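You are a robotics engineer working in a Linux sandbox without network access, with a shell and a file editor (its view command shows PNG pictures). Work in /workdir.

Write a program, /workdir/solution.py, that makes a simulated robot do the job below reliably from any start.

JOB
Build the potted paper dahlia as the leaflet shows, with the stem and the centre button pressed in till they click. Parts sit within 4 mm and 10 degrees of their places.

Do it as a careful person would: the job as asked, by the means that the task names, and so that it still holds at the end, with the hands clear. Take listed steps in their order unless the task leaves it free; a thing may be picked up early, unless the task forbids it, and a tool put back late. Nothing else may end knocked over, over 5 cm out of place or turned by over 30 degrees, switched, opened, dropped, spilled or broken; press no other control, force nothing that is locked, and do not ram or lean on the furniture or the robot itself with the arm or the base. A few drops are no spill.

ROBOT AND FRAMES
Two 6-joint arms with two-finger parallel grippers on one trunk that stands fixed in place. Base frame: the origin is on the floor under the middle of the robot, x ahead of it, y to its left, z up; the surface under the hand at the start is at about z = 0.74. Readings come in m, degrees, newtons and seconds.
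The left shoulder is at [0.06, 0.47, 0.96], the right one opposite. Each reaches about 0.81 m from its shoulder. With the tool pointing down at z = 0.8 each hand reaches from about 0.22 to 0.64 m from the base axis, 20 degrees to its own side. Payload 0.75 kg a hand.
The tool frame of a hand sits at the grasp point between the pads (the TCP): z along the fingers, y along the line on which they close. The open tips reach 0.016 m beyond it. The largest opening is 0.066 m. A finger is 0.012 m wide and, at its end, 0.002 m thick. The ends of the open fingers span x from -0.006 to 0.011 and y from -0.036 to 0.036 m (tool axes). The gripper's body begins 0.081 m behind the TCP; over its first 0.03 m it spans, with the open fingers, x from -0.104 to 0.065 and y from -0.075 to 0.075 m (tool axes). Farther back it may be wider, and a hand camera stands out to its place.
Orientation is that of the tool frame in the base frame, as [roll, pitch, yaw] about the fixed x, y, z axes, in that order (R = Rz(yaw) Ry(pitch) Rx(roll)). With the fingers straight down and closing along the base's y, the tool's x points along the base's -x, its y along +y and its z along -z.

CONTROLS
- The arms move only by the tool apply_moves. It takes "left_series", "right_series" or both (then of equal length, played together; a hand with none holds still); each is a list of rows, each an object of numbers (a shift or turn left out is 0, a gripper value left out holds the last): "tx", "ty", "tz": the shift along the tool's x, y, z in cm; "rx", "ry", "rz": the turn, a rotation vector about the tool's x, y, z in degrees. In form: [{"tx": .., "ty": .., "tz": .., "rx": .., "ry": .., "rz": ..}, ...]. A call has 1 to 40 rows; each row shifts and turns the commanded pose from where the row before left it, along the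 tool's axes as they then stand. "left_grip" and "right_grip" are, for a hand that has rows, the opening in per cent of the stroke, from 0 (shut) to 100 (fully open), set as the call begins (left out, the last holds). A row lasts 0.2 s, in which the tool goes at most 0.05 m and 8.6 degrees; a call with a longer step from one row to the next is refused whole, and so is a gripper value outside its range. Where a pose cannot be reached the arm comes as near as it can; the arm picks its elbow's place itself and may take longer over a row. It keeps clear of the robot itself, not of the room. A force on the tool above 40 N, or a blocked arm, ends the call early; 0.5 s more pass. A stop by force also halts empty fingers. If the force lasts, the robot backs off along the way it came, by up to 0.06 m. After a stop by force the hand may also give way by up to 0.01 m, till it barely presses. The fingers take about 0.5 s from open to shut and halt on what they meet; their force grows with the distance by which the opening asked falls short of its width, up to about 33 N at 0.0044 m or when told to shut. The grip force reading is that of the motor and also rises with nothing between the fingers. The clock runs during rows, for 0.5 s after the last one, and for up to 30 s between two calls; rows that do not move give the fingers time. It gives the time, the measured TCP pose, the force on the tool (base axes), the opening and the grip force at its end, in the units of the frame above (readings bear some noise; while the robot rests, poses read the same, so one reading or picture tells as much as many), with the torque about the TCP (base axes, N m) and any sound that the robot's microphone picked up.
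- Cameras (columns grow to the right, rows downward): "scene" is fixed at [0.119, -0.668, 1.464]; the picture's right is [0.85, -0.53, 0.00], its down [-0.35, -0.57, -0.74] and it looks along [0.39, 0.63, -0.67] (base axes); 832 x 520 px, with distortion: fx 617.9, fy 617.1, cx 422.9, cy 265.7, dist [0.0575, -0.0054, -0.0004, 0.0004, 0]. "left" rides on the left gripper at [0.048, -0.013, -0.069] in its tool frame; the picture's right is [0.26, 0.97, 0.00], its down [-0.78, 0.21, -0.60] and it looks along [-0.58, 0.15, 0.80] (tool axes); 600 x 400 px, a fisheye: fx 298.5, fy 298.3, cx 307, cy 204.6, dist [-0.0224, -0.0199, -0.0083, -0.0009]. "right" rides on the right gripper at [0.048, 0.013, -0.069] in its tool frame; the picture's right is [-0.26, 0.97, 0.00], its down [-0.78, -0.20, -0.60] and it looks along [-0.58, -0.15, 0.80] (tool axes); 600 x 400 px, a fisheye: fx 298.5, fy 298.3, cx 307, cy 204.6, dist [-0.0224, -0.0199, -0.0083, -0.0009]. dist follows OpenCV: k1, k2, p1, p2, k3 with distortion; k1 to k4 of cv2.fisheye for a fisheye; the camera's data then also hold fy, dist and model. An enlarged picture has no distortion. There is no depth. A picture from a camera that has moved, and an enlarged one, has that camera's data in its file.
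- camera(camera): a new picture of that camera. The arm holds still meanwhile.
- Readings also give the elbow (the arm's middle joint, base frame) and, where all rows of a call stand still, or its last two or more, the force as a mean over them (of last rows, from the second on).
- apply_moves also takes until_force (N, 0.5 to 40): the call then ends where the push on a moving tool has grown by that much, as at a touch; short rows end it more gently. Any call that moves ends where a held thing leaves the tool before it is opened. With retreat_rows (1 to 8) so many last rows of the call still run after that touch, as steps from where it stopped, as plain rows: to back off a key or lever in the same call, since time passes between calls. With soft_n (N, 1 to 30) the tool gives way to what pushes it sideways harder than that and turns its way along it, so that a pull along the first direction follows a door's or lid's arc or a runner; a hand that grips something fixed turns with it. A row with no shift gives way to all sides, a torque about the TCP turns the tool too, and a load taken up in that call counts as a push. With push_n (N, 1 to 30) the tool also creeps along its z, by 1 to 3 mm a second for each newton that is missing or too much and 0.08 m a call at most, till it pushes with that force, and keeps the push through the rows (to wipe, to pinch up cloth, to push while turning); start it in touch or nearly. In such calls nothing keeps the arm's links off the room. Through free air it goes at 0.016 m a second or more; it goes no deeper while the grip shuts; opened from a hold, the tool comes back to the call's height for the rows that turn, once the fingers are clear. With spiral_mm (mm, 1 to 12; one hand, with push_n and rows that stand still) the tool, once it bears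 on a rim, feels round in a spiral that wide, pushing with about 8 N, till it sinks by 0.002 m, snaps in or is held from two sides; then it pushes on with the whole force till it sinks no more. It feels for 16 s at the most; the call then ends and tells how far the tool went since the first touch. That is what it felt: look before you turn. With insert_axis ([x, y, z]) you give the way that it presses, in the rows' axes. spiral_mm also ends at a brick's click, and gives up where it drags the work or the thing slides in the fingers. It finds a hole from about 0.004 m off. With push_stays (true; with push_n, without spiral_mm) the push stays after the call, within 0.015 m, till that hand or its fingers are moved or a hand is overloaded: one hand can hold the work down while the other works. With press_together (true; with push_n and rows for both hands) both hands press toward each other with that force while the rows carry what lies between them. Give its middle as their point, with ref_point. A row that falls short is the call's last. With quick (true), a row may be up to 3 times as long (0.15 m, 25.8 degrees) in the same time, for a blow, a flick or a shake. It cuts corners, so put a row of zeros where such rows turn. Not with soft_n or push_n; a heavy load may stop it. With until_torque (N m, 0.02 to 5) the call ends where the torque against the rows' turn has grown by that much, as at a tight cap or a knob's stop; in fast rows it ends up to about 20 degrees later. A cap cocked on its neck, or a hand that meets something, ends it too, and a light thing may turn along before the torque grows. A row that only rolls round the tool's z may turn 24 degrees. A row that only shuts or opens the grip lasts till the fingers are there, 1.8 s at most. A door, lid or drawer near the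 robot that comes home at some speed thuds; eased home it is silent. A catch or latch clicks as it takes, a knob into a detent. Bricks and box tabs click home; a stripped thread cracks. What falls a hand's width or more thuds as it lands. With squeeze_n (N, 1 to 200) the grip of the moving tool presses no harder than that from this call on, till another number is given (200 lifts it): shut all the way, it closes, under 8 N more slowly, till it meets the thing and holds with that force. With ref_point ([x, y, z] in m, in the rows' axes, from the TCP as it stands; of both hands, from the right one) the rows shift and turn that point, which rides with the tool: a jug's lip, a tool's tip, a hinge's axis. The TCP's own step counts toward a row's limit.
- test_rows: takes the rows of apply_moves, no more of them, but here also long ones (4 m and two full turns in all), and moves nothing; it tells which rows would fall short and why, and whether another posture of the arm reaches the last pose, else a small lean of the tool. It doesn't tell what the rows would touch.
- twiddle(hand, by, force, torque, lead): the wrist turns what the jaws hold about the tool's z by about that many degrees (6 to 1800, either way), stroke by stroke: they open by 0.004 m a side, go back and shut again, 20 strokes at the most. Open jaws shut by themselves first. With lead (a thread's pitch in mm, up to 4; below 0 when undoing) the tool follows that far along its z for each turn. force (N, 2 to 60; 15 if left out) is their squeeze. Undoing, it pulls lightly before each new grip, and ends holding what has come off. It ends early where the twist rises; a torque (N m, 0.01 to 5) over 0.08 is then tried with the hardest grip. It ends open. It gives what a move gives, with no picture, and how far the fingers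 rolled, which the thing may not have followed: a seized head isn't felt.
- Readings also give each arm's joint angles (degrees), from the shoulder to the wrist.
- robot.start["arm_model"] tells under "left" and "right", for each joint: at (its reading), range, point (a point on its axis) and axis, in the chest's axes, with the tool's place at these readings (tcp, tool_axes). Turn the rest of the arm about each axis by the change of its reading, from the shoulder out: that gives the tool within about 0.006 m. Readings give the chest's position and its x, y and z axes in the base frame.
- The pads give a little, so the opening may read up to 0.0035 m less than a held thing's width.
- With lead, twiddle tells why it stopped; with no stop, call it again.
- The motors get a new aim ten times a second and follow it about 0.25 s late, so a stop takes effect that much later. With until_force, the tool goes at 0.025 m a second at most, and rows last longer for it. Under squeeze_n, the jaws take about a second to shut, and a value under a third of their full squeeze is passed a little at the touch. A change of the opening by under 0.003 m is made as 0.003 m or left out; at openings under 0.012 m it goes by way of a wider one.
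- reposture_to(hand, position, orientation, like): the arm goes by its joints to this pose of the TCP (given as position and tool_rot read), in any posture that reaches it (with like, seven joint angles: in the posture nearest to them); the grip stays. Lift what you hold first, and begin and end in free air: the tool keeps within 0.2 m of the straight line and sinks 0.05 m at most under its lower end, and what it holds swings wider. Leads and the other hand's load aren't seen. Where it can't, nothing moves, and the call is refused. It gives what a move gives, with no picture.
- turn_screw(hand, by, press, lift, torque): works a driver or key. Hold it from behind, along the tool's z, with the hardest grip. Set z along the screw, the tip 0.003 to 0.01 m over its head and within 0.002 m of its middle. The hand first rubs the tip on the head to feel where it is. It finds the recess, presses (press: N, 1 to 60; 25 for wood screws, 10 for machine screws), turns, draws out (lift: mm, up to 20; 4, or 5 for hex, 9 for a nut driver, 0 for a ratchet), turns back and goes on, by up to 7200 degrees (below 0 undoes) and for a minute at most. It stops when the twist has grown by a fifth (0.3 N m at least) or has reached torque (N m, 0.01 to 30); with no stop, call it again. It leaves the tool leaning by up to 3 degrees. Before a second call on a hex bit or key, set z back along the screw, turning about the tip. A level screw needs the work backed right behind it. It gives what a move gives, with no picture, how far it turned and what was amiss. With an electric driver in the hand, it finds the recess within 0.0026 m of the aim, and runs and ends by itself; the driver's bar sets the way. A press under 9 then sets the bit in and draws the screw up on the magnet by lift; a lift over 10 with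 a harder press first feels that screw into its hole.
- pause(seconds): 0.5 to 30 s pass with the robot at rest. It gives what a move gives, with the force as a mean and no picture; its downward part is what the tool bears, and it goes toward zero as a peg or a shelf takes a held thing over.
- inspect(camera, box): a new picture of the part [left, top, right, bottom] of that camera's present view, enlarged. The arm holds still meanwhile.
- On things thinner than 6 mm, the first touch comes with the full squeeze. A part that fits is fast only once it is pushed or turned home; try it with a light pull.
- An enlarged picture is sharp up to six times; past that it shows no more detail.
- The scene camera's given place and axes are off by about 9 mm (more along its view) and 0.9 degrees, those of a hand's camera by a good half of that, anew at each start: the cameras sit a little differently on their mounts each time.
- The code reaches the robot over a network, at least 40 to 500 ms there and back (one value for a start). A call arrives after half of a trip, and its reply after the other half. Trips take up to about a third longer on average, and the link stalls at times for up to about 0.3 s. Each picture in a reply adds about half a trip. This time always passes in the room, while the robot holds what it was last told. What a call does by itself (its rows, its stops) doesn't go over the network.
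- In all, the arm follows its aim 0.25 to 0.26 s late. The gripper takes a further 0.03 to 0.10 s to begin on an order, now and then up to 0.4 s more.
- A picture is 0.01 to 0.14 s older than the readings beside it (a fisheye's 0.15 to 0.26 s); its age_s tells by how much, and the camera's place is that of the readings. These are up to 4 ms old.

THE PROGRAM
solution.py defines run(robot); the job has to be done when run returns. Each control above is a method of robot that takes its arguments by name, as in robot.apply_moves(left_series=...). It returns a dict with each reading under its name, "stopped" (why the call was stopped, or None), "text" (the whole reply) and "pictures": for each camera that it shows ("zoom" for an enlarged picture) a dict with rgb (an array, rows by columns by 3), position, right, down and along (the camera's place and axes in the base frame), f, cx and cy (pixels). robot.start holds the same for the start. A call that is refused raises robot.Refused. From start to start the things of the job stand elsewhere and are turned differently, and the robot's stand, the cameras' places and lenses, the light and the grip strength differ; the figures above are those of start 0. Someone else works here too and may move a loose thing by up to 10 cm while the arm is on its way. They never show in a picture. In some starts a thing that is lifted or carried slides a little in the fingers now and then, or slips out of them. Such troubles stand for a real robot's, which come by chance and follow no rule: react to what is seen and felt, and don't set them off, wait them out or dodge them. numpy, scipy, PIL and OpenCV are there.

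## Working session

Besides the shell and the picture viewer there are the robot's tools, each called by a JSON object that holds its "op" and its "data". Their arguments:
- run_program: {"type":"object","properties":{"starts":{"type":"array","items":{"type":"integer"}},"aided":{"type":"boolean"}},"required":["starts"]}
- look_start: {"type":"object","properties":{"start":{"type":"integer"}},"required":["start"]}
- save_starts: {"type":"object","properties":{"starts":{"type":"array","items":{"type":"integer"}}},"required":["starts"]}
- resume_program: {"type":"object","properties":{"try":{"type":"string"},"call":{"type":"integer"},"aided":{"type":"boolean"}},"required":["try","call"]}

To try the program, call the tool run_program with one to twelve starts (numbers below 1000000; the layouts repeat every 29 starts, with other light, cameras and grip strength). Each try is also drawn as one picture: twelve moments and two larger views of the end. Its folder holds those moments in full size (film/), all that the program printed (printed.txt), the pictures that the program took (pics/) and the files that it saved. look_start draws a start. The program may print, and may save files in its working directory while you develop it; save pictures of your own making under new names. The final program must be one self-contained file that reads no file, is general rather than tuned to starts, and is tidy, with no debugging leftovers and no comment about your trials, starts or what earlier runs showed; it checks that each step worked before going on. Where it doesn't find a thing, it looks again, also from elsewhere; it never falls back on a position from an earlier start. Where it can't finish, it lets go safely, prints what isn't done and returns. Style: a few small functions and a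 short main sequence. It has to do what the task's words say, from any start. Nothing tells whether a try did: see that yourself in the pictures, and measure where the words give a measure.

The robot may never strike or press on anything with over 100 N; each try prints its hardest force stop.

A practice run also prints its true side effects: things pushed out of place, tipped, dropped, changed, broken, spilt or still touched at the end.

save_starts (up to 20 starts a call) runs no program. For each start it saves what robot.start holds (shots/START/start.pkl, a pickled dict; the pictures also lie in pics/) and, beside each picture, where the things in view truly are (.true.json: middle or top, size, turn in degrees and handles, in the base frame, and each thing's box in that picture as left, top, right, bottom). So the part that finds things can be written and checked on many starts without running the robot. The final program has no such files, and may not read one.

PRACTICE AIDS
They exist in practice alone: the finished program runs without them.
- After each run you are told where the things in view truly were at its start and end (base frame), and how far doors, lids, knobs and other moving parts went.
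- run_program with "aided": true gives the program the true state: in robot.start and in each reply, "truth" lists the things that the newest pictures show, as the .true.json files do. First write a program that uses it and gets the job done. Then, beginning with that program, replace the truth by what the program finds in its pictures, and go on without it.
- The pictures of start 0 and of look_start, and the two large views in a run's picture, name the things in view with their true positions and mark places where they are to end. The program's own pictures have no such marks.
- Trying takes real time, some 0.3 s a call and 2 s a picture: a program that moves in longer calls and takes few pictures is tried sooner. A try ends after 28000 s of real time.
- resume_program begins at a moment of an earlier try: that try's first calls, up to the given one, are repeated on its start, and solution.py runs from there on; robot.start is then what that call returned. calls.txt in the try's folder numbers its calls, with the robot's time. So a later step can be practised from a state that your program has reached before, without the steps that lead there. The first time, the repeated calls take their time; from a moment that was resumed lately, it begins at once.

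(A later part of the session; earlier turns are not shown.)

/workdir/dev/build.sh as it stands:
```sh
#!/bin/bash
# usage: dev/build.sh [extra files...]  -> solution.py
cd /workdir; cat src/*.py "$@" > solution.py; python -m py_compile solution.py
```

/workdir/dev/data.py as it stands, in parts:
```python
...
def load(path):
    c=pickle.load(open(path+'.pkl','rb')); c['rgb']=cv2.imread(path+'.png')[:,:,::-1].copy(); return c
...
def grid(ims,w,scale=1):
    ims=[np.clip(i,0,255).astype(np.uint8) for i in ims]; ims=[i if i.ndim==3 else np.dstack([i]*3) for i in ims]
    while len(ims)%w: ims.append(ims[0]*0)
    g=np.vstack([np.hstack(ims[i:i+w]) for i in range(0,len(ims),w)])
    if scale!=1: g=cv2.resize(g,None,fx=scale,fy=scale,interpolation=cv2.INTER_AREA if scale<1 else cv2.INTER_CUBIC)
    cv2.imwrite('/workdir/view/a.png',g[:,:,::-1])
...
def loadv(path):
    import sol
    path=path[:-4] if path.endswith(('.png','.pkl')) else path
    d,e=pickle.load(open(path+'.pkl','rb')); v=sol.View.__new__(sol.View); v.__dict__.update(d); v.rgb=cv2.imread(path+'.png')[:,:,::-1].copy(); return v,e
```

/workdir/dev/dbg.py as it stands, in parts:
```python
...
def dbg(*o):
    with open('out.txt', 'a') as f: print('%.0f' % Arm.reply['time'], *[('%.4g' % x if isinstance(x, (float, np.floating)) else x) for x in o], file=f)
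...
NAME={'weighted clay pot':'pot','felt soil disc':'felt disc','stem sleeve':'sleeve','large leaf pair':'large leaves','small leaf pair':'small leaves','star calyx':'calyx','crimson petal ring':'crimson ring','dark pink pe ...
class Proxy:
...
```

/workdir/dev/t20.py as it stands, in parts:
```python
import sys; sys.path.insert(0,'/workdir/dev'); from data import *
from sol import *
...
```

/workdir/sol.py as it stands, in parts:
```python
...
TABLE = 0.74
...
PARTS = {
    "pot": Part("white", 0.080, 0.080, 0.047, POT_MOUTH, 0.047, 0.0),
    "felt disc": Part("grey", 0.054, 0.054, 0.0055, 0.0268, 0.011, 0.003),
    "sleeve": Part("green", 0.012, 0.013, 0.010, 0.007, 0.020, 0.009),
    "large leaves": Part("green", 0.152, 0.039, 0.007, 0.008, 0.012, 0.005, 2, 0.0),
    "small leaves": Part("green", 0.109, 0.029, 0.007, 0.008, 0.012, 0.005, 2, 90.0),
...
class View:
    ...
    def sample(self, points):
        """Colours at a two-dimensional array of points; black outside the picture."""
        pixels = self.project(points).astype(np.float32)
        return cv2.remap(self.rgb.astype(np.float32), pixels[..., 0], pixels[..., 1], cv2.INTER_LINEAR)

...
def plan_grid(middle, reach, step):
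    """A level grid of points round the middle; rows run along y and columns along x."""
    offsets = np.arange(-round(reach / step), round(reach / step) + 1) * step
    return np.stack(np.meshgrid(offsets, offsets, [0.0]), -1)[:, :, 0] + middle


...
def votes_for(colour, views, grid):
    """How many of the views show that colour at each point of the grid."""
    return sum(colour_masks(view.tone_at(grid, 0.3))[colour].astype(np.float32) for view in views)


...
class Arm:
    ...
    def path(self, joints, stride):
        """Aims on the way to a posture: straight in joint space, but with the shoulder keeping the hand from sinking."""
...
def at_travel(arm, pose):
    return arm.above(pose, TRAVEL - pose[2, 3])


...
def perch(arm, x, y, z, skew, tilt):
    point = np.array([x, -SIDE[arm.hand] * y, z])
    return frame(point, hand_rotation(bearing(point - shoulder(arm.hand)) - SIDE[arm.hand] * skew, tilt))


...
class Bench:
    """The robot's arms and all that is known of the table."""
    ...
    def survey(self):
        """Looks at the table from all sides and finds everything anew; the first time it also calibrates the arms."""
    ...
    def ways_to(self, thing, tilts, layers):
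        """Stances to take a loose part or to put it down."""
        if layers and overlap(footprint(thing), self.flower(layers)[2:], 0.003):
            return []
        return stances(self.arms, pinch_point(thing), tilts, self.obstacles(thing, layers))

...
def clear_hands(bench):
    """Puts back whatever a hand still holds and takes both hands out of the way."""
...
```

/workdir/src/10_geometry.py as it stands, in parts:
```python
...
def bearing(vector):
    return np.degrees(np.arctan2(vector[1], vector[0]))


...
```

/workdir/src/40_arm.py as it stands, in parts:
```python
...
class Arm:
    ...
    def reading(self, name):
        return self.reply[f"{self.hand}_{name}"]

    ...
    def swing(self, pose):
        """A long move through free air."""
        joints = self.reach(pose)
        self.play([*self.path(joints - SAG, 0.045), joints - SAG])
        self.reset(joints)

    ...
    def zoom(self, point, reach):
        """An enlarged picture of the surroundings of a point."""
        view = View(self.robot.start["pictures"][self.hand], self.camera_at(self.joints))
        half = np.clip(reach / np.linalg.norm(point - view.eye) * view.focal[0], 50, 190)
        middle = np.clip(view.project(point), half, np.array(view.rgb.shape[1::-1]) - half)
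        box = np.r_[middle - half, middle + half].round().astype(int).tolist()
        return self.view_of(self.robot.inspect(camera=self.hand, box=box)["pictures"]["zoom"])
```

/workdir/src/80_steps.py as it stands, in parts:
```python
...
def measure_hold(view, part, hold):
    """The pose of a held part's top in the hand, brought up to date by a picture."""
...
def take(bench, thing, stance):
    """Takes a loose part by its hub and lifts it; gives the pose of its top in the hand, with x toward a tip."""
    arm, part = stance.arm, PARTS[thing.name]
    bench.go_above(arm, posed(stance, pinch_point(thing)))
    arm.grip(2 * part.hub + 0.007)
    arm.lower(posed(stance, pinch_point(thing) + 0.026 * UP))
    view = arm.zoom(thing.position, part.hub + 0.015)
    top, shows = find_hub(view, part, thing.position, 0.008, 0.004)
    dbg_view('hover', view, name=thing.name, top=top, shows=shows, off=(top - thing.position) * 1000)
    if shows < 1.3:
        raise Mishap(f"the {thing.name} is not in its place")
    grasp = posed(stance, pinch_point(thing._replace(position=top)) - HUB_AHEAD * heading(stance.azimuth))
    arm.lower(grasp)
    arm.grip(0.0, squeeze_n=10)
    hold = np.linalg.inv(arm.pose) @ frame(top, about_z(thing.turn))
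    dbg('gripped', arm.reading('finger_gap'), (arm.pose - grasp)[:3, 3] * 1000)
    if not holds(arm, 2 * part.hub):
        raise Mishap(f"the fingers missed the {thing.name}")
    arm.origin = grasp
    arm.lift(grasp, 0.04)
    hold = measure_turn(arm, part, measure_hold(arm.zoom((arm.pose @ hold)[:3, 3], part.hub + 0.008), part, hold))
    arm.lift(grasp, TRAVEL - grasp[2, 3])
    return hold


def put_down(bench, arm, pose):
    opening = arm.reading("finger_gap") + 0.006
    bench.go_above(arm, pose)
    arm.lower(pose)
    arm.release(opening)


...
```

```bash
cd /workdir && grep -v '^   ' runs/026_start5/out.txt | sed 's/shows/s/; s/through/thr/; s/  */ /g; s/TRUE//' | awk '/thread calyx/{f=1} f' | grep -v -E '_top|_bore|entry| turn [-0-9. ]*$' | cut -c1-140 | cut -d' ' -f2- | head -70
```

```text
=== thread calyx left -99.56 30 -75.34 30 1.253 0.0625
065_hover name calyx s 2.152 off [-1.12 0.3 -0.2 ] T  calyx [251 149 746] yaw -178.0 tilt 0
gripped 0.0169 [ 0.21 0.92 -0.99]
066_hold s 2.056 thr 1.681 moved [-0.15 1.09 -1.33] at [ 5.44 0.24 -4.52] T  calyx [246 154 785] yaw -177.0 tilt 1
067_petals turn -35.42 off 3.044 T  calyx [247 154 785] yaw -177.0 tilt 1
068_hold s 1.952 thr 1.264 moved [0.04 0.07 0.54] at [ 5.65 0.17 -5.02] T  calyx [339 103 995] yaw -156.0 tilt 1
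070_in s 1.489 d [ 0.03 -0.63 0. ] T  calyx [340 104 972] yaw -155.0 tilt 3
release True -0.05349 [0.23 0.58 0.8 ]
071_seated name calyx turn 60.11 off -1.152 T  calyx [340 105 891] yaw -155.0 tilt 0
=== thread crimson ring left -88.61 30 -81.23 30 0.5119 0.0125
073_hover name crimson ring s 2.32 off [-1.35 0.8 -0.45] T  crimson [319 284 745] yaw -8.0 tilt 0
gripped 0.0173 [ 2.17 -0.65 -0.57]
074_hold s 2.066 thr 1.452 moved [ 1.8 0.84 -1.14] at [ 3.62 0.19 -4.23] T  crimson [314 286 785] yaw -9.0 tilt 1
075_petals turn -7.978 off -1.121 T  crimson [314 286 785] yaw -9.0 tilt 1
076_hold s 2.154 thr 1.303 moved [0.01 0.07 0.06] at [ 3.59 0.16 -4.32] T  crimson [342 105 994] yaw 0.0 tilt 1
078_in s 1.489 d [-0.1 0.04 0. ] T  crimson [341 105 973] yaw -1.0 tilt 5
release True -0.06118 [-0.23 -0.08 -0.61]
079_seated name crimson ring turn 60.11 off -1.697 T  crimson [341 106 901] yaw -1.0 tilt 0
=== thread dark pink ring right 76.75 30 74.8 30 0.275 0.3817
081_hover name dark pink ring s 2.244 off [-0.14 -0.8 -0.54] T  dark [ 551 -220 746] yaw -44.0 tilt 0
gripped 0.0169 [0.79 1.12 0.53]
082_hold s 1.925 thr 1.227 moved [ 0.65 1.64 -1.77] at [ 4.5 -0.13 -1.69] T  dark [ 546 -222 783] yaw -35.0 tilt 2
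083_petals turn -14.14 off 9.55 T  dark [ 546 -221 783] yaw -35.0 tilt 2
084_hold s 1.886 thr 0.9355 moved [-0.13 0.05 -0.44] at [ 4.34 -0.26 -1.28] T  dark [ 341 105 1000] yaw -14.0 tilt 1
086_in s 1.492 d [ 0.44 -0.28 0. ] T  dark [341 104 978] yaw -15.0 tilt 0
release True 0.009019 [-0.07 -0.14 1.09]
087_seated name dark pink ring turn 75.11 off 3.865 T  dark [341 105 912] yaw -15.0 tilt 0
=== thread rose pink ring left -57.53 30 -11.31 30 0.4526 0.1625
089_hover name rose pink ring s 2.364 off [-1.14 0.35 0.79] T  rose [ 290 -117 748] yaw -59.0 tilt 0
gripped 0.0175 [ 0.02 -0.92 -1.1 ]
090_hold s 2.074 thr 1.213 moved [-0.91 0.29 -0.19] at [ 4.13 0.19 -4.97] T  rose [ 288 -111 782] yaw -59.0 tilt 1
091_petals turn 13.3 off -1.167 T  rose [ 288 -111 783] yaw -59.0 tilt 1
092_hold s 2.152 thr 1.332 moved [-0.1 -0. -0.02] at [ 4.04 0.21 -5. ] T  rose [343 104 995] yaw -15.0 tilt 2
094_in s 1.488 d [ 0.32 -0.35 0. ] T  rose [342 105 975] yaw -15.0 tilt 1
release True -0.1405 [ 0.25 0.08 -0.08]
095_seated name rose pink ring turn 60.11 off -4.528 T  rose [342 105 924] yaw -15.0 tilt 0
=== thread coral ring left -76.1 30 -72.19 30 0.3125 0.1
097_hover name coral ring s 2.371 off [-0.54 0.49 -0.62] T  coral [488 288 749] yaw -179.0 tilt 0
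gripped 0.0162 [ 2.99 -0.73 0.54]
098_hold s 1.711 thr 1.303 moved [ 1.58 3.24 -1.41] at [ 0.11 0.36 -3.48] T  coral [488 291 789] yaw 172.0 tilt 0
099_petals turn 1.299 off -9.975 T  coral [488 291 789] yaw 172.0 tilt 0
100_hold s 1.926 thr 1.042 moved [0.06 0.15 0.81] at [ 0.44 0.22 -4.22] T  coral [342 105 998] yaw -173.0 tilt 1
102_in s 1.484 d [ 0.6 -0.7 0. ] T  coral [342 104 976] yaw -173.0 tilt 1
release True -0.3656 [-0.57 -0.22 -0.55]
103_seated name coral ring turn 78.11 off -0.3914 T  coral [341 105 935] yaw -173.0 tilt 0
=== thread peach ring right 70.05 30 74.8 30 0.05 0.3769
105_hover name peach ring s 2.302 off [ 0.22 -0.4 -0.68] T  peach [585 -55 749] yaw 100.0 tilt 0
gripped 0.0164 [-0.36 0.15 -0.72]
106_hold s 1.691 thr 1.192 moved [-0. 1.72 -2.54] at [ 4.97 -0.12 -0.23] T  peach [582 -58 781] yaw 94.0 tilt 1
107_petals turn 9.815 off -5.409 T  peach [583 -58 782] yaw 94.0 tilt 1
108_hold s 1.797 thr 1.112 moved [-0.05 0.09 -0.33] at [ 4.88 -0.18 0.1 ] T  peach [ 342 105 1000] yaw 105.0 tilt 0
110_in s 1.49 d [-0.34 -0.45 0. ] T  peach [342 104 979] yaw 104.0 tilt 0
release True 0.2042 [-0.28 0.43 2.25]
111_seated name peach ring turn 60.11 off -0.0905 T  peach [341 105 945] yaw 104.0 tilt 0
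=== thread cream ring right 79.83 30 74.65 30 0.05 0.3561
113_hover name cream ring s 2.343 off [-0.06 -1.53 -0.86] T  cream [485 3 749] yaw -1.0 tilt 0
gripped 0.016 [1.15 0.91 0.97]
114_hold s 1.701 thr 1.123 moved [ 1.33 2.82 -1.55] at [ 4.92 -0.1 0.47] T  cream [482 0 781] yaw 13.0 tilt 1
115_petals turn -0.9856 off 14.25 T  cream [482 0 781] yaw 13.0 tilt 1
116_hold s 1.877 thr 1.027 moved [ 0.01 -0.13 1.22] at [ 5.44 -0.01 -0.64] T  cream [342 105 998] yaw -9.0 tilt 1
118_in s 1.494 d [-0.37 -0.26 0. ] T  cream [341 104 978] yaw -9.0 tilt 1
release True -1.77 [-0.9 0.08 -0.99]
119_seated name cream ring turn 82.61 off 0.1794 T  cream [342 105 955] yaw -7.0 tilt 0
=== thread stamen ring left -135 40 -81.29 40 2.472 0.6792
121_hover name stamen ring s 2.082 off [-1.52 1. -0.1 ] T  stamen [426 90 745] yaw -169.0 tilt 0
gripped 0.022 [ 0.59 -1.07 -0.43]
122_hold s 1.818 thr 1.464 moved [ 0.82 -0.32 -0.33] at [ 5.63 0.28 -3.94] T  stamen [424 92 782] yaw -169.0 tilt 1
123_hold s 1.842 thr 1.421 moved [ 0.39 -2.05 -0.11] at [ 7.14 0.19 -2.49] T  stamen [342 102 993] yaw -104.0 tilt 1
125_in s 1.492 d [ 0.29 -0.41 0. ] T  stamen [342 104 972] yaw -104.0 tilt 1
release True 0 [-0.07 0.11 0. ]
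```

```bash
cd /workdir
cat > dev/t22.py <<'EOF'
import sys,re; sys.path.insert(0,'/workdir/dev'); from data import *
from sol import *
np.set_printoptions(precision=1,suppress=True,linewidth=200)
def tr(p,pt):
    t=pickle.load(open(p[:p.rindex('/')+4]+'.truth','rb')); t=t['things'] if isinstance(t,dict) else t
    t=[x for x in t if NAME.get(x['name'],'button') not in ('pot','stem')]
    return min(t,key=lambda x:np.linalg.norm(np.array(x['centre'])-pt))
for d in sys.argv[1:]:
    fs=sorted(glob.glob(d+'/v/*.pkl')); gaps=re.findall(r'gripped (\S+)',open(d+'/out.txt').read()); n=0
    for i,p in enumerate(fs):
        if not p.endswith('hover.pkl'): continue
        v,e=loadv(p)
        if e['shows']<1.3: continue
        n+=1; t0=tr(p,e['top']); o=[]
        for q in fs[i+1:]:
            if q.endswith('hover.pkl'): break
            if q.endswith('hold.pkl'):
                v2,e2=loadv(q); a=e2['at']; tilt=np.arccos(-v2.hand[2,2]); c,s=np.cos(tilt),np.sin(tilt); t=tr(q,e2['top'])
                o.append('up %.1f ahead %.1f tilt %d'%(a[0]*s-a[2]*c,a[0]*c+a[2]*s,t['tilt']))
                if len(o)==1: o[0]+=' mv %.1f true %.1f'%(e2['moved'][2],(t['centre'][2]-t0['centre'][2]-(e2['top'][2]-e['top'][2]))*1000+e2['moved'][2])
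        if PARTS[e['name']].tips>2 or 'sleeve' not in e['name']: print(d[-2:],e['name'][:7].ljust(7),gaps[n-1][3:6],' | '.join(o))
EOF
python dev/t22.py runs/026_start{1,3,5,7}
```

```text
t1 felt di 532 up 9.1 ahead 3.2 tilt 2 mv 0.5 true 1.5 | up 8.7 ahead 3.1 tilt 2
t1 large l 151 up 8.0 ahead 2.4 tilt 2 mv 1.1 true 0.9 | up 8.0 ahead 2.3 tilt 1 | up 8.5 ahead 2.1 tilt 1
t1 small l 149 up 7.7 ahead 0.6 tilt 1 mv -0.3 true 0.2 | up 7.7 ahead 0.4 tilt 1
t1 calyx   173 up 8.3 ahead 3.7 tilt 1 mv 1.1 true 0.7 | up 7.8 ahead 3.6 tilt 1
t1 crimson 167 up 5.0 ahead 4.0 tilt 0 mv -1.3 true 0.2 | up 5.5 ahead 3.7 tilt 2
t1 dark pi 167 up 6.6 ahead 1.5 tilt 1 mv -0.6 true 0.2 | up 6.9 ahead 1.3 tilt 1 | up 6.8 ahead 1.4 tilt 0 | up 6.0 ahead 1.5 tilt 3
t1 rose pi 17 up 6.0 ahead 2.2 tilt 1 mv -0.0 true -0.8 | up 5.5 ahead 2.2 tilt 2
t1 coral r 162 up 4.8 ahead 2.5 tilt 1 mv -0.2 true 0.5
t3 stamen  223 up 8.3 ahead 2.9 tilt 1 mv 0.5 true 0.8
t3 felt di 504 up 8.3 ahead 2.6 tilt 1 mv 0.6 true 1.0 | up 7.8 ahead 2.4 tilt 2
t3 large l 153 up 7.6 ahead 2.2 tilt 1 mv 1.1 true 1.6 | up 7.4 ahead 2.2 tilt 1
t3 small l 144 up 6.2 ahead 2.8 tilt 1 mv 0.2 true 0.9 | up 6.0 ahead 2.8 tilt 2
t3 calyx   162 up 8.1 ahead 2.5 tilt 1 mv -0.5 true 0.4 | up 8.1 ahead 2.3 tilt 2
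t3 crimson 172 up 3.4 ahead 5.9 tilt 0 mv -2.7 true -0.5
t3 crimson 174 up 5.3 ahead 3.0 tilt 1 mv -0.5 true 0.8 | up 4.0 ahead 3.0 tilt 3
t3 dark pi 162 up 5.3 ahead 1.8 tilt 1 mv -0.8 true 0.1
t3 dark pi 162 up 4.4 ahead 4.2 tilt 2 mv -1.1 true -0.0
t3 dark pi 162 up 3.4 ahead 2.9 tilt 1 mv -0.9 true 0.1
t5 felt di 495 up 7.5 ahead 2.5 tilt 2 mv -0.2 true -0.2 | up 7.1 ahead 2.3 tilt 1
t5 large l 155 up 6.2 ahead -0.8 tilt 1 mv 0.1 true -0.2 | up 6.1 ahead -0.9 tilt 1
t5 small l 146 up 6.7 ahead 3.2 tilt 1 mv -0.0 true -0.4 | up 6.4 ahead 3.1 tilt 1
t5 calyx   169 up 6.6 ahead 2.5 tilt 1 mv -1.3 true -0.6 | up 7.2 ahead 2.3 tilt 1
t5 crimson 173 up 5.5 ahead 1.0 tilt 1 mv -1.1 true -0.3 | up 5.5 ahead 0.9 tilt 1
t5 dark pi 169 up 3.7 ahead 3.1 tilt 2 mv -1.8 true 1.5 | up 3.3 ahead 3.1 tilt 1
t5 rose pi 175 up 6.3 ahead 1.2 tilt 1 mv -0.2 true 0.0 | up 6.4 ahead 0.9 tilt 2
t5 coral r 162 up 3.1 ahead -1.6 tilt 0 mv -1.4 true -0.4 | up 3.8 ahead -1.8 tilt 1
t5 peach r 164 up 2.6 ahead 4.2 tilt 1 mv -2.5 true -0.3 | up 2.3 ahead 4.3 tilt 0
t5 cream r 16 up 1.9 ahead 4.5 tilt 1 mv -1.6 true 0.9 | up 3.3 ahead 4.4 tilt 1
t5 stamen  22 up 6.6 ahead 1.8 tilt 1 mv -0.3 true -0.9 | up 6.5 ahead 3.8 tilt 1
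t5 button  182 up 11.1 ahead 1.7 tilt 0 mv -0.4 true -35.4 | up 10.8 ahead 1.5 tilt 0
t7 felt di 493 up 6.5 ahead 7.4 tilt 1 mv -0.4 true 0.5 | up 6.1 ahead 7.6 tilt 2
t7 large l 146 up 5.8 ahead 1.3 tilt 0 mv -0.1 true 0.3 | up 5.7 ahead 1.4 tilt 1
t7 small l 143 up 4.5 ahead -0.1 tilt 1 mv -0.5 true 0.5 | up 4.2 ahead -0.2 tilt 2
t7 calyx   173 up 6.4 ahead 0.1 tilt 0 mv -0.9 true -0.2 | up 7.0 ahead 0.1 tilt 1 | up 7.0 ahead 0.4 tilt 9
t7 crimson 163 up 5.9 ahead 0.9 tilt 1 mv -1.0 true -0.2 | up 6.8 ahead 0.7 tilt 1
t7 dark pi 163 up 4.0 ahead 5.1 tilt 2 mv -1.8 true 1.4
```

```bash
cd /workdir && grep -A12 -m2 'survey' runs/026_start3/out.txt | grep -i crimson; awk '/1003 MISHAP/{f=1} f' runs/026_start3/out.txt | grep -m1 -i 'crimson'; echo; grep -B3 -A14 'REPLY stopped' runs/025_start6/out.txt | grep -E 'crimson|REPLY|turn|hold' | cut -c1-150; grep 'thread crimson' runs/025_start6/out.txt;  grep -m1 -A16 survey runs/025_start6/out.txt | grep -E 'crimson|survey'; echo; grep -E 'relocate dark' runs/026_start7/out.txt; awk '$1>1335 && $1<1372' runs/026_start7/steps.txt | cut -c1-120; awk '$1>1060 && $1<1075' runs/026_start1/steps.txt
```

```text
   crimson ring [436.96 226.92 750.  ] 3 5 
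1088 === thread crimson ring left -82.82 30 -81.73 30 0.3827 0.0875
1125 099_hover name crimson ring shows 2.327 off [0.8  1.3  0.03] T TRUE crimson [435 228 745] yaw -86.0 tilt 2
1137 100_hold shows 2.063 through 1.425 moved [ 0.63 -0.36 -0.5 ] at [ 5.22  0.17 -3.19] T TRUE crimson [432 231 783] yaw -86.0 tilt 1
   crimson ring [436.96 226.92 750.  ] 3 5 

1252 139_hold shows 2.073 through 1.304 moved [-0.8   0.25 -0.45] at [ 3.01  0.32 -5.58]
1252 140_petals turn 3.972 off 0.9831
1259 turn 45.56 45 0.009262
1262 REPLY stopped in row 5 (left hand): the held thing left the tool; the commanded pose is now the measured one thud
1209 === thread crimson ring left -106.7 30 -66 30 0.425 0.175
76 survey [ 0.45 -0.02  0.79] [0.56 0.   0.74] 
   crimson ring [321.7  211.33 750.  ] 4 14 

1278 === relocate dark pink ring right 64.05 30 0.0125 [ 0.26 -0.05  0.75]
1339.9 r 960.4 [1.69 3.15 5.07] [ 0.58 -0.91  0.1 ] [-0.7, 0.5, 0.8] 0.0163
1341.8 r 900.4 [2.91 3.17 2.94] [ 0.85 -0.76  0.37] [-0.4, 0.4, 2.0] 0.0163
1343.5 r 849.4 [3.1  0.95 3.37] [ 0.47 -0.93  0.28] [0.8, 0.1, 1.2] 0.0163
1344.8 r 815.2 [2.61 1.82 3.18] [ 0.85 -0.83  0.1 ] [-0.8, 0.1, 2.9] 0.0163
1346.2 r 792.4 [0.5  0.66 2.37] [ 0.77 -0.92 -0.19] [0.2, 0.7, 1.0] 0.0163
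1347.4 r 777.0 [ 0.11 -0.11  0.34] [ 0.4  -0.66 -0.04] [-0.8, 0.5, 2.0] 0.0163
1348.7 r 766.8 [-0.64 -0.76 -2.14] [ 0.25 -0.59  0.05] [-1.5, -1.5, 1.7] 0.0163
1349.8 r 759.9 [-1.5  -1.03 -2.32] [ 0.23 -0.48  0.12] [-0.8, -2.4, 1.4] 0.0163
1351.0 r 755.3 [-0.94 -0.74 -1.98] [ 0.06 -0.36  0.03] [-2.2, -2.4, 1.8] 0.0163
1352.1 r 752.2 [-0.55 -0.01 -1.13] [ 0.13 -0.33 -0.07] [-1.5, -2.7, 2.2] 0.0163
1353.3 r 750.1 [-0.35  0.23 -0.88] [ 0.14 -0.41 -0.01] [-1.2, -1.2, 1.4] 0.0163
1354.4 r 748.4 [-0.16  0.21 -0.  ] [ 0.13 -0.41  0.09] [-1.5, -2.4, 2.0] 0.0163
1355.5 r 746.7 [-0.38  0.02 -0.96] [ 0.1  -0.41  0.2 ] [-0.7, -2.8, 2.1] 0.0163
1356.7 r 745.9 [-0.28  0.23 -0.15] [ 0.1  -0.41  0.2 ] [-1.4, -1.8, 1.8] 0.0163
1359.5 r 749.7 [-0.15 -1.05 -2.74] [-0.28  0.05 -0.31] [1.6, 3.5, -3.1] 0.0224
1360.6 r 755.7 [-0.97 -1.79 -3.87] [-0.39  0.17 -0.22] [1.6, 1.9, -3.8] 0.0224
1361.8 r 765.7 [-0.81 -1.05 -1.13] [-0.12  0.06 -0.26] [2.0, 3.3, -3.0] 0.0224
1363.0 r 785.7 [-1.29 -0.27 -0.47] [ 0.16  0.12 -0.41] [1.5, 3.4, -2.9] 0.0224
1364.4 r 825.7 [-4.25 -4.6  -3.56] [-0.42  0.1  -0.05] [0.7, 0.3, -2.6] 0.0224
1366.1 r 885.7 [-2.83 -3.82 -2.73] [-0.31  0.23 -0.04] [0.5, 0.6, -2.4] 0.0224
1367.9 r 945.7 [-0.89 -1.31 -3.48] [-0.54  0.18  0.03] [1.3, 1.1, -2.9] 0.0224
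1369.7 r 1025.0 [-0.12  0.77 -2.71] [-0.6   0.38 -0.4 ] [0.9, 0.6, -2.2] 0.0224
1061.0 l 784.0 [-5.22  1.43 -4.96] [ 0.35  0.59 -0.04] [-0.7, -0.5, -3.5] 0.0162
1062.2 l 784.0 [-3.09  1.02 -2.75] [ 0.28  0.48 -0.09] [-0.6, 0.5, -2.7] 0.0162
1063.3 l 824.0 [-1.41  0.55 -1.51] [0.22 0.65 0.09] [0.0, 1.0, -3.1] 0.0162
1064.7 l 884.0 [-1.01 -0.26 -1.37] [0.23 0.58 0.  ] [-0.8, -0.6, -2.4] 0.0162
1066.1 l 944.0 [-0.96 -0.66 -1.43] [ 0.19  0.66 -0.19] [0.5, -0.7, -2.2] 0.0162
1067.6 l 1025.0 [-0.66  0.07 -0.7 ] [0.3  0.61 0.  ] [-0.8, 0.0, -2.8] 0.0162
1073.7 l 1025.0 [ 1.41 -1.05  6.66] [-0.25 -0.35  0.1 ] [1.3, -0.5, 0.9] 0.0059
```

```bash
cd /workdir && cat > dev/t23.py <<'EOF'
import sys,re; sys.path.insert(0,'/workdir/dev'); from data import *
from sol import *
for d in sys.argv[1:]:
    fs=sorted(glob.glob(d+'/v/*.pkl')); o=[]
    for i,p in enumerate(fs):
        if not p.endswith('hover.pkl'): continue
        v,e=loadv(p); h=[]
        if e['shows']<1.3: continue
        for q in fs[i+1:]:
            if q.endswith('hover.pkl'): break
            if q.endswith('hold.pkl'):
                v2,e2=loadv(q); a=e2['at']; tilt=np.arccos(-v2.hand[2,2]); c,s=np.cos(tilt),np.sin(tilt); h.append((a[0]*s-a[2]*c,a[0]*c+a[2]*s))
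        if len(h)>1:
            m=np.subtract(h[1],h[0]); o.append(e['name'][:3]+('(up %.1f%+.1f ah %.1f%+.1f)'%(h[0][0],m[0],h[0][1],m[1]) if abs(m[0])>1.4 or abs(m[1])>0.7 else ''))
        else: o.append(e['name'][:3]+'-')
    print(d[5:],' '.join(o))
EOF
python dev/t23.py runs/025_start* runs/026_start*; python - <<'EOF'
import sys; sys.path.insert(0,'/workdir/dev'); from data import *
from sol import *
ims=[]
for d in ('026_start1','026_start3','026_start5','026_start7','025_start6'):
    vs=[loadv(p)[0] for p in sorted(glob.glob(f'runs/{d}/v/*survey.pkl'))[:18]]
    g=plan_grid(np.array([0.45,0.05,TABLE]),0.5,0.004)
    w=votes_for('wood',vs,g); n=sum((v.sample(g).sum(-1)>0)*1.0 for v in vs)
    im=np.dstack([w/np.maximum(n,1)*255,(w>=3)*255,(w>=np.maximum(0.5*n,2))*255]); ims.append(im.transpose(1,0,2)[::-1,::-1])
grid(ims,5,1.2)
EOF
```

```text
025_start1 fel sle- sle- sle-
025_start3 sta- sta- fel sle lar sle sma-
025_start5 fel sle lar sle sma sle cal cri dar ros cor(up 5.3-3.7 ah -2.8-0.0) pea-
025_start6 fel sle lar sle sma(up 8.4-0.3 ah 0.3+0.7) sle- sle- sle cal cri-
025_start7 
026_start1 fel sle lar sle sma sle cal cri dar ros cor-
026_start3 sta- fel sle lar sle sma sle cal cri- cri dar- dar- dar-
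026_start5 fel sle lar sle sma sle cal cri dar ros cor pea cre sta(up 6.6-0.1 ah 1.8+2.0) but
026_start7 fel sle(up 10.5-1.9 ah 1.0-0.2) lar sle sma sle cal cri dar-
```

View /workdir/view/a.png

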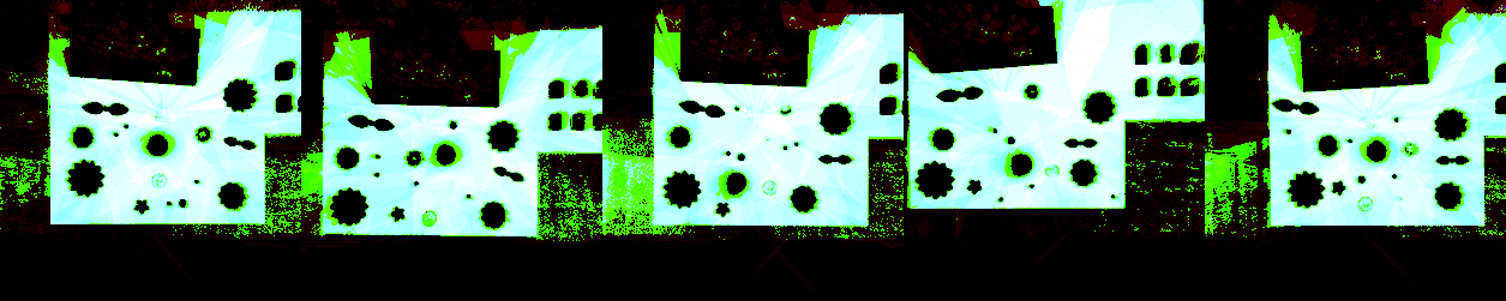

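```bash
cd /workdir && sed -i 's/arm.grip(0.0, squeeze_n=10)/arm.grip(0.0, squeeze_n=SQUEEZE)/; s/^HUB_AHEAD = .*/&\nSQUEEZE = 10/' src/80_steps.py && cat > dev/e20.py <<'EOF'


def run(robot):
    global SQUEEZE
    robot = Proxy(robot); b = Bench(robot); b.survey(); b.turn = 90
    names = ['crimson ring', 'coral ring', 'felt disc', 'dark pink ring', 'peach ring', 'large leaves', 'rose pink ring']
    for n, name in enumerate(names + names):
        SQUEEZE = (10, 28)[n % 2]
        th = next((t for t in b.loose if t.name == name), None)
        ways = b.ways_to(th, (30, 35), None) if th else None
        if not ways: continue
        arm, part = ways[0].arm, PARTS[name]
        try:
            hold = take(b, th, ways[0]); home = at_travel(arm, arm.origin); side = -25 if arm.aim[5] > 0 else 25
            far = perch(arm, 0.45, 0.03, 1.025, side, 32) if abs(home[1, 3]) > 0.15 else perch(arm, 0.35, 0.3, 1.025, side, 32)
            dbg('X', name, arm.hand, SQUEEZE, 'gap', arm.reading('finger_gap'), 'F', arm.reading('grasp_force'), hold[:3, 3] * 1000)
            for k in range(2):
                arm.swing(far); arm.swing(home)
                hold = measure_hold(arm.zoom((arm.pose @ hold)[:3, 3], part.hub + 0.008), part, hold)
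                dbg('X   after', k, 'gap', arm.reading('finger_gap'), 'F', arm.reading('grasp_force'), hold[:3, 3] * 1000)
            pose = arm.origin; put_down(b, arm, pose)
            b.loose = [t._replace(position=np.r_[(pose @ hold)[:2, 3], t.position[2]], turn=bearing((pose @ hold)[:3, 0])) if t is th else t for t in b.loose]
        except Mishap as m:
            dbg('X MISHAP', name, SQUEEZE, m); clear_hands(b)
            try: b.survey()
            except Mishap: pass
EOF
dev/build.sh dev/dbg.py dev/e20.py
```

```text
(no output)
```

{"op": "run_program", "data": {"starts": [1,3,5,6], "aided": true}}

```text
start 1: the program ran to its end; ended at 1264 s after 1152 calls; force stops 0; side effects: none; picture: runs/027_start1/film.png
truly, at the start (base frame, m): weighted clay pot middle [0.457, 0.021, 0.765], turned -91.0 degrees; felt soil disc middle [0.342, 0.018, 0.745], turned 107.0 degrees; stem sleeve middle [0.339, -0.105, 0.75], turned -48.0 degrees; large leaf pair middle [0.582, 0.194, 0.746], turned 86.0 degrees; stem sleeve middle [0.497, 0.161, 0.75], turned -167.0 degrees; small leaf pair middle [0.466, -0.249, 0.746], turned -102.0 degrees; stem sleeve middle [0.267, -0.013, 0.75], turned -40.0 degrees; star calyx middle [0.258, 0.078, 0.746], turned 108.0 degrees; crimson petal ring middle [0.353, 0.26, 0.745], turned -83.0 degrees; dark pink petal ring middle [0.621, -0.246, 0.746], turned 10.0 degrees; rose pink petal ring middle [0.294, -0.222, 0.748], turned -95.0 degrees; coral petal ring middle [0.486, 0.266, 0.749], turned -2.0 degrees; peach petal ring middle [0.494, -0.127, 0.749], turned -163.0 degrees; cream petal ring middle [0.443, 0.144, 0.749], turned 81.0 degrees; stamen ring middle [0.269, -0.058, 0.745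], turned -131.0 degrees; flower stem middle [0.567, 0.004, 0.858], turned -11.0 degrees
truly, at the end (base frame, m): weighted clay pot middle [0.457, 0.021, 0.765], turned -91.0 degrees; felt soil disc middle [0.34, 0.015, 0.745], turned 108.0 degrees; stem sleeve middle [0.339, -0.105, 0.75], turned -48.0 degrees; large leaf pair middle [0.577, 0.199, 0.746], turned 81.0 degrees; stem sleeve middle [0.497, 0.161, 0.75], turned -167.0 degrees; small leaf pair middle [0.466, -0.249, 0.746], turned -102.0 degrees; stem sleeve middle [0.267, -0.013, 0.75], turned -40.0 degrees; star calyx middle [0.258, 0.078, 0.746], turned 108.0 degrees; crimson petal ring middle [0.351, 0.263, 0.745], turned -85.0 degrees; dark pink petal ring middle [0.617, -0.249, 0.746], turned 18.0 degrees; rose pink petal ring middle [0.292, -0.223, 0.748], turned -100.0 degrees; coral petal ring middle [0.483, 0.266, 0.749], turned 4.0 degrees; peach petal ring middle [0.471, -0.175, 0.749], turned -179.0 degrees; cream petal ring middle [0.443, 0.144, 0.749], turned 81.0 degrees; stamen ring middle [0.269, -0.058, 0.745], turned -131.0 degrees; flower stem middle [0.567, 0.004, 0.858], turned -11.0 degrees

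start 3: the program ran to its end; ended at 1440 s after 1101 calls; force stops 0; side effects: none; picture: runs/027_start3/film.png
truly, at the start (base frame, m): weighted clay pot middle [0.434, 0.071, 0.765], turned 98.0 degrees; felt soil disc middle [0.223, 0.124, 0.745], turned 165.0 degrees; stem sleeve middle [0.297, -0.006, 0.75], turned -53.0 degrees; large leaf pair middle [0.538, 0.319, 0.746], turned -99.0 degrees; stem sleeve middle [0.339, 0.169, 0.75], turned -58.0 degrees; small leaf pair middle [0.371, -0.138, 0.746], turned -109.0 degrees; stem sleeve middle [0.427, 0.297, 0.75], turned -26.0 degrees; star calyx middle [0.236, 0.228, 0.746], turned 165.0 degrees; crimson petal ring middle [0.262, 0.389, 0.745], turned -90.0 degrees; dark pink petal ring middle [0.495, -0.117, 0.746], turned -71.0 degrees; rose pink petal ring middle [0.239, -0.088, 0.748], turned -75.0 degrees; coral petal ring middle [0.421, 0.391, 0.749], turned 41.0 degrees; peach petal ring middle [0.422, 0.175, 0.749], turned -93.0 degrees; cream petal ring middle [0.307, 0.1, 0.749], turned -174.0 degrees; stamen ring middle [0.532, 0.048, 0.745], turned 73.0 degrees; flower stem middle [0.54, 0.15, 0.858], turned -15.0 degrees
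truly, at the end (base frame, m): weighted clay pot middle [0.434, 0.071, 0.765], turned 98.0 degrees; felt soil disc middle [0.379, -0.061, 0.745], turned 135.0 degrees; stem sleeve middle [0.297, -0.006, 0.75], turned -53.0 degrees; large leaf pair middle [0.534, 0.318, 0.746], turned -101.0 degrees; stem sleeve middle [0.339, 0.169, 0.75], turned -58.0 degrees; small leaf pair middle [0.371, -0.139, 0.746], turned -113.0 degrees; stem sleeve middle [0.427, 0.297, 0.75], turned -26.0 degrees; star calyx middle [0.236, 0.228, 0.746], turned 165.0 degrees; crimson petal ring middle [0.219, 0.334, 0.745], turned -91.0 degrees; dark pink petal ring middle [0.486, -0.122, 0.746], turned -73.0 degrees; rose pink petal ring middle [0.239, -0.086, 0.748], turned -83.0 degrees; coral petal ring middle [0.55, 0.066, 0.752], turned 137.0 degrees; peach petal ring middle [0.419, 0.173, 0.749], turned -112.0 degrees; cream petal ring middle [0.307, 0.1, 0.749], turned -174.0 degrees; stamen ring middle [0.537, 0.052, 0.745], turned 74.0 degrees; flower stem middle [0.54, 0.15, 0.858], turned -15.0 degrees

start 5: the program ran to its end; ended at 1386 s after 1093 calls; force stops 0; side effects: none; picture: runs/027_start5/film.png
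truly, at the start (base frame, m): weighted clay pot middle [0.341, 0.105, 0.765], turned -173.0 degrees; felt soil disc middle [0.323, -0.006, 0.745], turned -92.0 degrees; stem sleeve middle [0.469, -0.093, 0.75], turned 84.0 degrees; large leaf pair middle [0.584, 0.219, 0.746], turned -101.0 degrees; stem sleeve middle [0.437, 0.134, 0.75], turned 104.0 degrees; small leaf pair middle [0.419, -0.222, 0.746], turned -91.0 degrees; stem sleeve middle [0.456, -0.056, 0.75], turned -106.0 degrees; star calyx middle [0.251, 0.149, 0.746], turned -178.0 degrees; crimson petal ring middle [0.319, 0.284, 0.745], turned -8.0 degrees; dark pink petal ring middle [0.551, -0.22, 0.746], turned -44.0 degrees; rose pink petal ring middle [0.29, -0.117, 0.748], turned -59.0 degrees; coral petal ring middle [0.488, 0.288, 0.749], turned -179.0 degrees; peach petal ring middle [0.585, -0.055, 0.749], turned 100.0 degrees; cream petal ring middle [0.485, 0.003, 0.749], turned -1.0 degrees; stamen ring middle [0.426, 0.09, 0.745], turned -169.0 degrees; flower stem middle [0.569, 0.046, 0.858], turned 9.0 degrees
truly, at the end (base frame, m): weighted clay pot middle [0.341, 0.105, 0.765], turned -173.0 degrees; felt soil disc middle [0.32, -0.007, 0.745], turned -95.0 degrees; stem sleeve middle [0.469, -0.093, 0.75], turned 84.0 degrees; large leaf pair middle [0.579, 0.22, 0.746], turned -103.0 degrees; stem sleeve middle [0.437, 0.134, 0.75], turned 104.0 degrees; small leaf pair middle [0.417, -0.22, 0.746], turned -98.0 degrees; stem sleeve middle [0.456, -0.056, 0.75], turned -106.0 degrees; star calyx middle [0.251, 0.149, 0.746], turned -178.0 degrees; crimson petal ring middle [0.316, 0.285, 0.745], turned -12.0 degrees; dark pink petal ring middle [0.546, -0.221, 0.746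], turned -42.0 degrees; rose pink petal ring middle [0.287, -0.111, 0.748], turned -68.0 degrees; coral petal ring middle [0.486, 0.29, 0.749], turned -177.0 degrees; peach petal ring middle [0.442, -0.265, 0.749], turned 103.0 degrees; cream petal ring middle [0.485, 0.003, 0.749], turned -1.0 degrees; stamen ring middle [0.426, 0.09, 0.745], turned -169.0 degrees; flower stem middle [0.569, 0.046, 0.858], turned 9.0 degrees

start 6: the program ran to its end; ended at 1216 s after 1101 calls; force stops 0; side effects: none; picture: runs/027_start6/film.png
truly, at the start (base frame, m): weighted clay pot middle [0.445, -0.025, 0.765], turned -90.0 degrees; felt soil disc middle [0.271, 0.013, 0.745], turned -118.0 degrees; stem sleeve middle [0.363, -0.083, 0.75], turned 3.0 degrees; large leaf pair middle [0.595, 0.241, 0.746], turned 82.0 degrees; stem sleeve middle [0.481, 0.064, 0.75], turned 131.0 degrees; small leaf pair middle [0.416, -0.275, 0.746], turned -90.0 degrees; stem sleeve middle [0.55, -0.091, 0.75], turned 114.0 degrees; star calyx middle [0.327, 0.1, 0.746], turned -94.0 degrees; crimson petal ring middle [0.322, 0.208, 0.745], turned -86.0 degrees; dark pink petal ring middle [0.531, -0.266, 0.746], turned 17.0 degrees; rose pink petal ring middle [0.3, -0.26, 0.748], turned -158.0 degrees; coral petal ring middle [0.465, 0.134, 0.749], turned 1.0 degrees; peach petal ring middle [0.454, -0.135, 0.749], turned -123.0 degrees; cream petal ring middle [0.289, -0.098, 0.749], turned 142.0 degrees; stamen ring middle [0.354, 0.026, 0.745], turned -39.0 degrees; flower stem middle [0.556, 0.0, 0.858], turned -31.0 degrees
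truly, at the end (base frame, m): weighted clay pot middle [0.445, -0.025, 0.765], turned -90.0 degrees; felt soil disc middle [0.266, 0.009, 0.745], turned -130.0 degrees; stem sleeve middle [0.363, -0.083, 0.75], turned 3.0 degrees; large leaf pair middle [0.595, 0.24, 0.746], turned 80.0 degrees; stem sleeve middle [0.481, 0.064, 0.75], turned 131.0 degrees; small leaf pair middle [0.416, -0.275, 0.746], turned -90.0 degrees; stem sleeve middle [0.55, -0.091, 0.75], turned 114.0 degrees; star calyx middle [0.327, 0.1, 0.746], turned -94.0 degrees; crimson petal ring middle [0.313, 0.212, 0.745], turned -84.0 degrees; dark pink petal ring middle [0.523, -0.267, 0.746], turned 5.0 degrees; rose pink petal ring middle [0.296, -0.263, 0.748], turned -150.0 degrees; coral petal ring middle [0.465, 0.134, 0.749], turned -20.0 degrees; peach petal ring middle [0.451, -0.139, 0.749], turned -115.0 degrees; cream petal ring middle [0.289, -0.098, 0.749], turned 142.0 degrees; stamen ring middle [0.354, 0.026, 0.745], turned -39.0 degrees; flower stem middle [0.556, 0.0, 0.858], turned -31.0 degrees
```

```bash
cd /workdir; cat > /tmp/x.py <<'EOF'
import re,sys
for s in (1,3,5,6):
    print('--',s); line=''
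    for l in open(f'runs/027_start{s}/out.txt'):
        w=l.split()
        if len(w)>2 and w[1]=='X':
            if w[2]=='MISHAP': line+=' MISHAP@'+w[0]+' '+' '.join(w[-4:]); continue
            m=re.search(r'gap (\S+) F (\S+) \[(.*)\]',l); a=[float(x) for x in m[3].split()]
            t='g%.1f F%.0f (%.1f %.1f)'%(float(m[1])*1000,float(m[2]),a[0]*.5-a[2]*.866,a[0]*.866+a[2]*.5)
            if w[2]=='after':
                if w[3]=='1' or abs(a[0]-a0[0])>1: line+=' > '+t
            else: print(line) if line else 0; line=w[0]+' '+w[2][:5]+' '+w[4][0]+' '+t; a0=a
        elif 'REPLY' in l: line+=' ['+' '.join(w[2:6])+']'
    print(line)
EOF
python /tmp/x.py
```

```text
-- 1
127 crims l g16.2 F8 (2.9 3.0) > g16.2 F8 (2.2 2.6)
197 coral l g15.9 F26 (3.7 1.9) > g15.9 F26 (4.8 1.7) [stopped in row 3] MISHAP@216 left arm was stopped
354 felt r g52.9 F9 (8.3 -0.1) > g52.9 F9 (8.4 -0.0)
435 dark r g17.0 F23 (6.6 1.5) > g17.0 F23 (6.5 1.5)
505 peach r g16.2 F8 (4.7 2.7) > g16.2 F8 (4.3 2.7)
580 large l g14.6 F24 (7.1 2.4) > g14.6 F22 (7.4 2.4)
653 rose r g16.2 F9 (6.3 2.8) > g16.2 F10 (4.5 2.5)
726 crims l g15.9 F26 (4.5 2.3) > g15.9 F26 (4.8 1.8)
796 coral l g16.2 F9 (3.8 2.2) > g16.2 F10 (3.7 2.2)
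870 felt r g51.3 F26 (8.1 2.0) > g51.3 F26 (8.3 1.9)
944 dark r g17.0 F9 (6.0 1.8) > g17.0 F7 (5.6 1.8)
1015 peach r g15.9 F26 (4.3 1.9) [stopped in row 6] MISHAP@1021 right arm was stopped
1150 large l g14.9 F8 (7.2 1.2) > g14.9 F8 (7.1 1.3)
1228 rose r g15.9 F27 (4.8 2.3) > g15.9 F28 (3.7 1.9)
-- 3
 MISHAP@125 not in its place
276 coral l g15.8 F26 (3.3 2.6) [stopped in row 10] MISHAP@280 left arm was stopped
427 felt r g53.1 F9 (9.6 2.2) > g52.2 F10 (9.5 3.5)
512 dark r g16.0 F26 (4.6 2.4) > g16.0 F26 (4.4 2.5)
600 peach l g16.1 F9 (4.0 5.2) > g16.1 F8 (3.9 4.9)
677 large l g14.8 F26 (6.6 3.6) > g14.8 F26 (6.8 3.5)
758 rose r g16.2 F8 (5.4 4.2) > g16.2 F9 (4.7 4.2) [stopped in row 2] MISHAP@838 left arm was stopped
994 felt r g48.9 F26 (6.2 3.4) [stopped in row 8] MISHAP@1002 right arm was stopped
1149 dark r g16.2 F10 (2.8 1.9) > g16.1 F10 (0.6 2.0)
1238 peach l g15.5 F26 (3.2 3.7) > g15.5 F26 (3.4 3.4)
1314 large l g15.3 F9 (7.8 2.7) > g15.3 F9 (7.6 2.6)
1396 rose r g15.8 F26 (5.2 2.3) > g15.5 F26 (1.5 2.5) > g15.5 F26 (1.1 2.5)
-- 5
150 crims l g17.5 F8 (5.5 2.2) > g17.5 F8 (5.6 1.6)
237 coral l g16.0 F22 (3.3 1.0) > g16.0 F22 (4.3 0.8)
328 felt r g49.3 F8 (7.5 3.2) > g49.1 F10 (7.8 3.3)
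414 dark r g15.8 F22 (3.4 3.1) > g15.8 F22 (3.2 3.0)
495 peach r g16.0 F9 (2.6 4.1) > g16.0 F9 (1.5 3.9)
585 large l g13.9 F22 (4.3 -0.4) > g13.9 F22 (4.2 -0.4)
673 rose r g16.4 F10 (4.6 0.9) > g16.4 F9 (3.6 1.0)
759 crims l g16.9 F22 (3.6 1.8) > g16.9 F22 (3.3 1.3)
846 coral l g16.4 F9 (3.5 2.0) > g16.4 F9 (4.0 1.7)
933 felt r g49.0 F21 (8.4 2.9) > g49.0 F22 (8.4 3.0)
1018 dark r g16.4 F9 (3.5 4.0) > g16.4 F10 (2.9 4.0)
1099 peach r g15.7 F22 (1.3 2.6) [stopped in row 4] MISHAP@1106 right arm was stopped
1252 large l g14.6 F8 (6.5 0.1) > g14.4 F9 (2.6 0.4)
1339 rose r g15.8 F21 (3.7 1.7) > g15.8 F22 (3.4 1.7)
-- 6
133 crims l g16.2 F11 (5.3 2.9) > g16.2 F10 (0.7 2.2)
211 coral l g16.9 F26 (2.9 3.4) > g16.9 F26 (2.9 3.4)
290 felt r g52.9 F8 (7.9 1.2) > g52.9 F8 (7.8 1.2)
366 dark r g16.6 F26 (5.4 0.9) > g16.6 F26 (4.3 0.9)
438 peach r g16.2 F10 (2.4 2.2) > g16.2 F10 (3.5 2.1)
512 large l g14.0 F26 (9.4 5.0) > g14.0 F26 (8.8 5.1)
586 rose r g17.3 F10 (5.8 1.6) > g17.3 F10 (4.4 1.1)
666 crims l g15.8 F26 (5.8 2.3) > g15.8 F26 (5.4 1.9)
744 coral l g15.8 F10 (4.4 3.8) > g15.8 F10 (5.1 6.2) > g15.8 F10 (4.9 6.3)
820 felt r g51.8 F26 (7.4 -0.1) > g51.8 F26 (7.3 0.1)
894 dark r g16.9 F9 (6.1 1.7) > g16.9 F9 (5.7 1.6) [stopped in row 1] MISHAP@965 right arm was stopped
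1098 large l g14.4 F9 (6.8 3.9) > g14.4 F9 (5.6 4.1)
1178 rose r g16.6 F26 (4.3 1.6) > g16.2 F26 (3.0 1.1)
```

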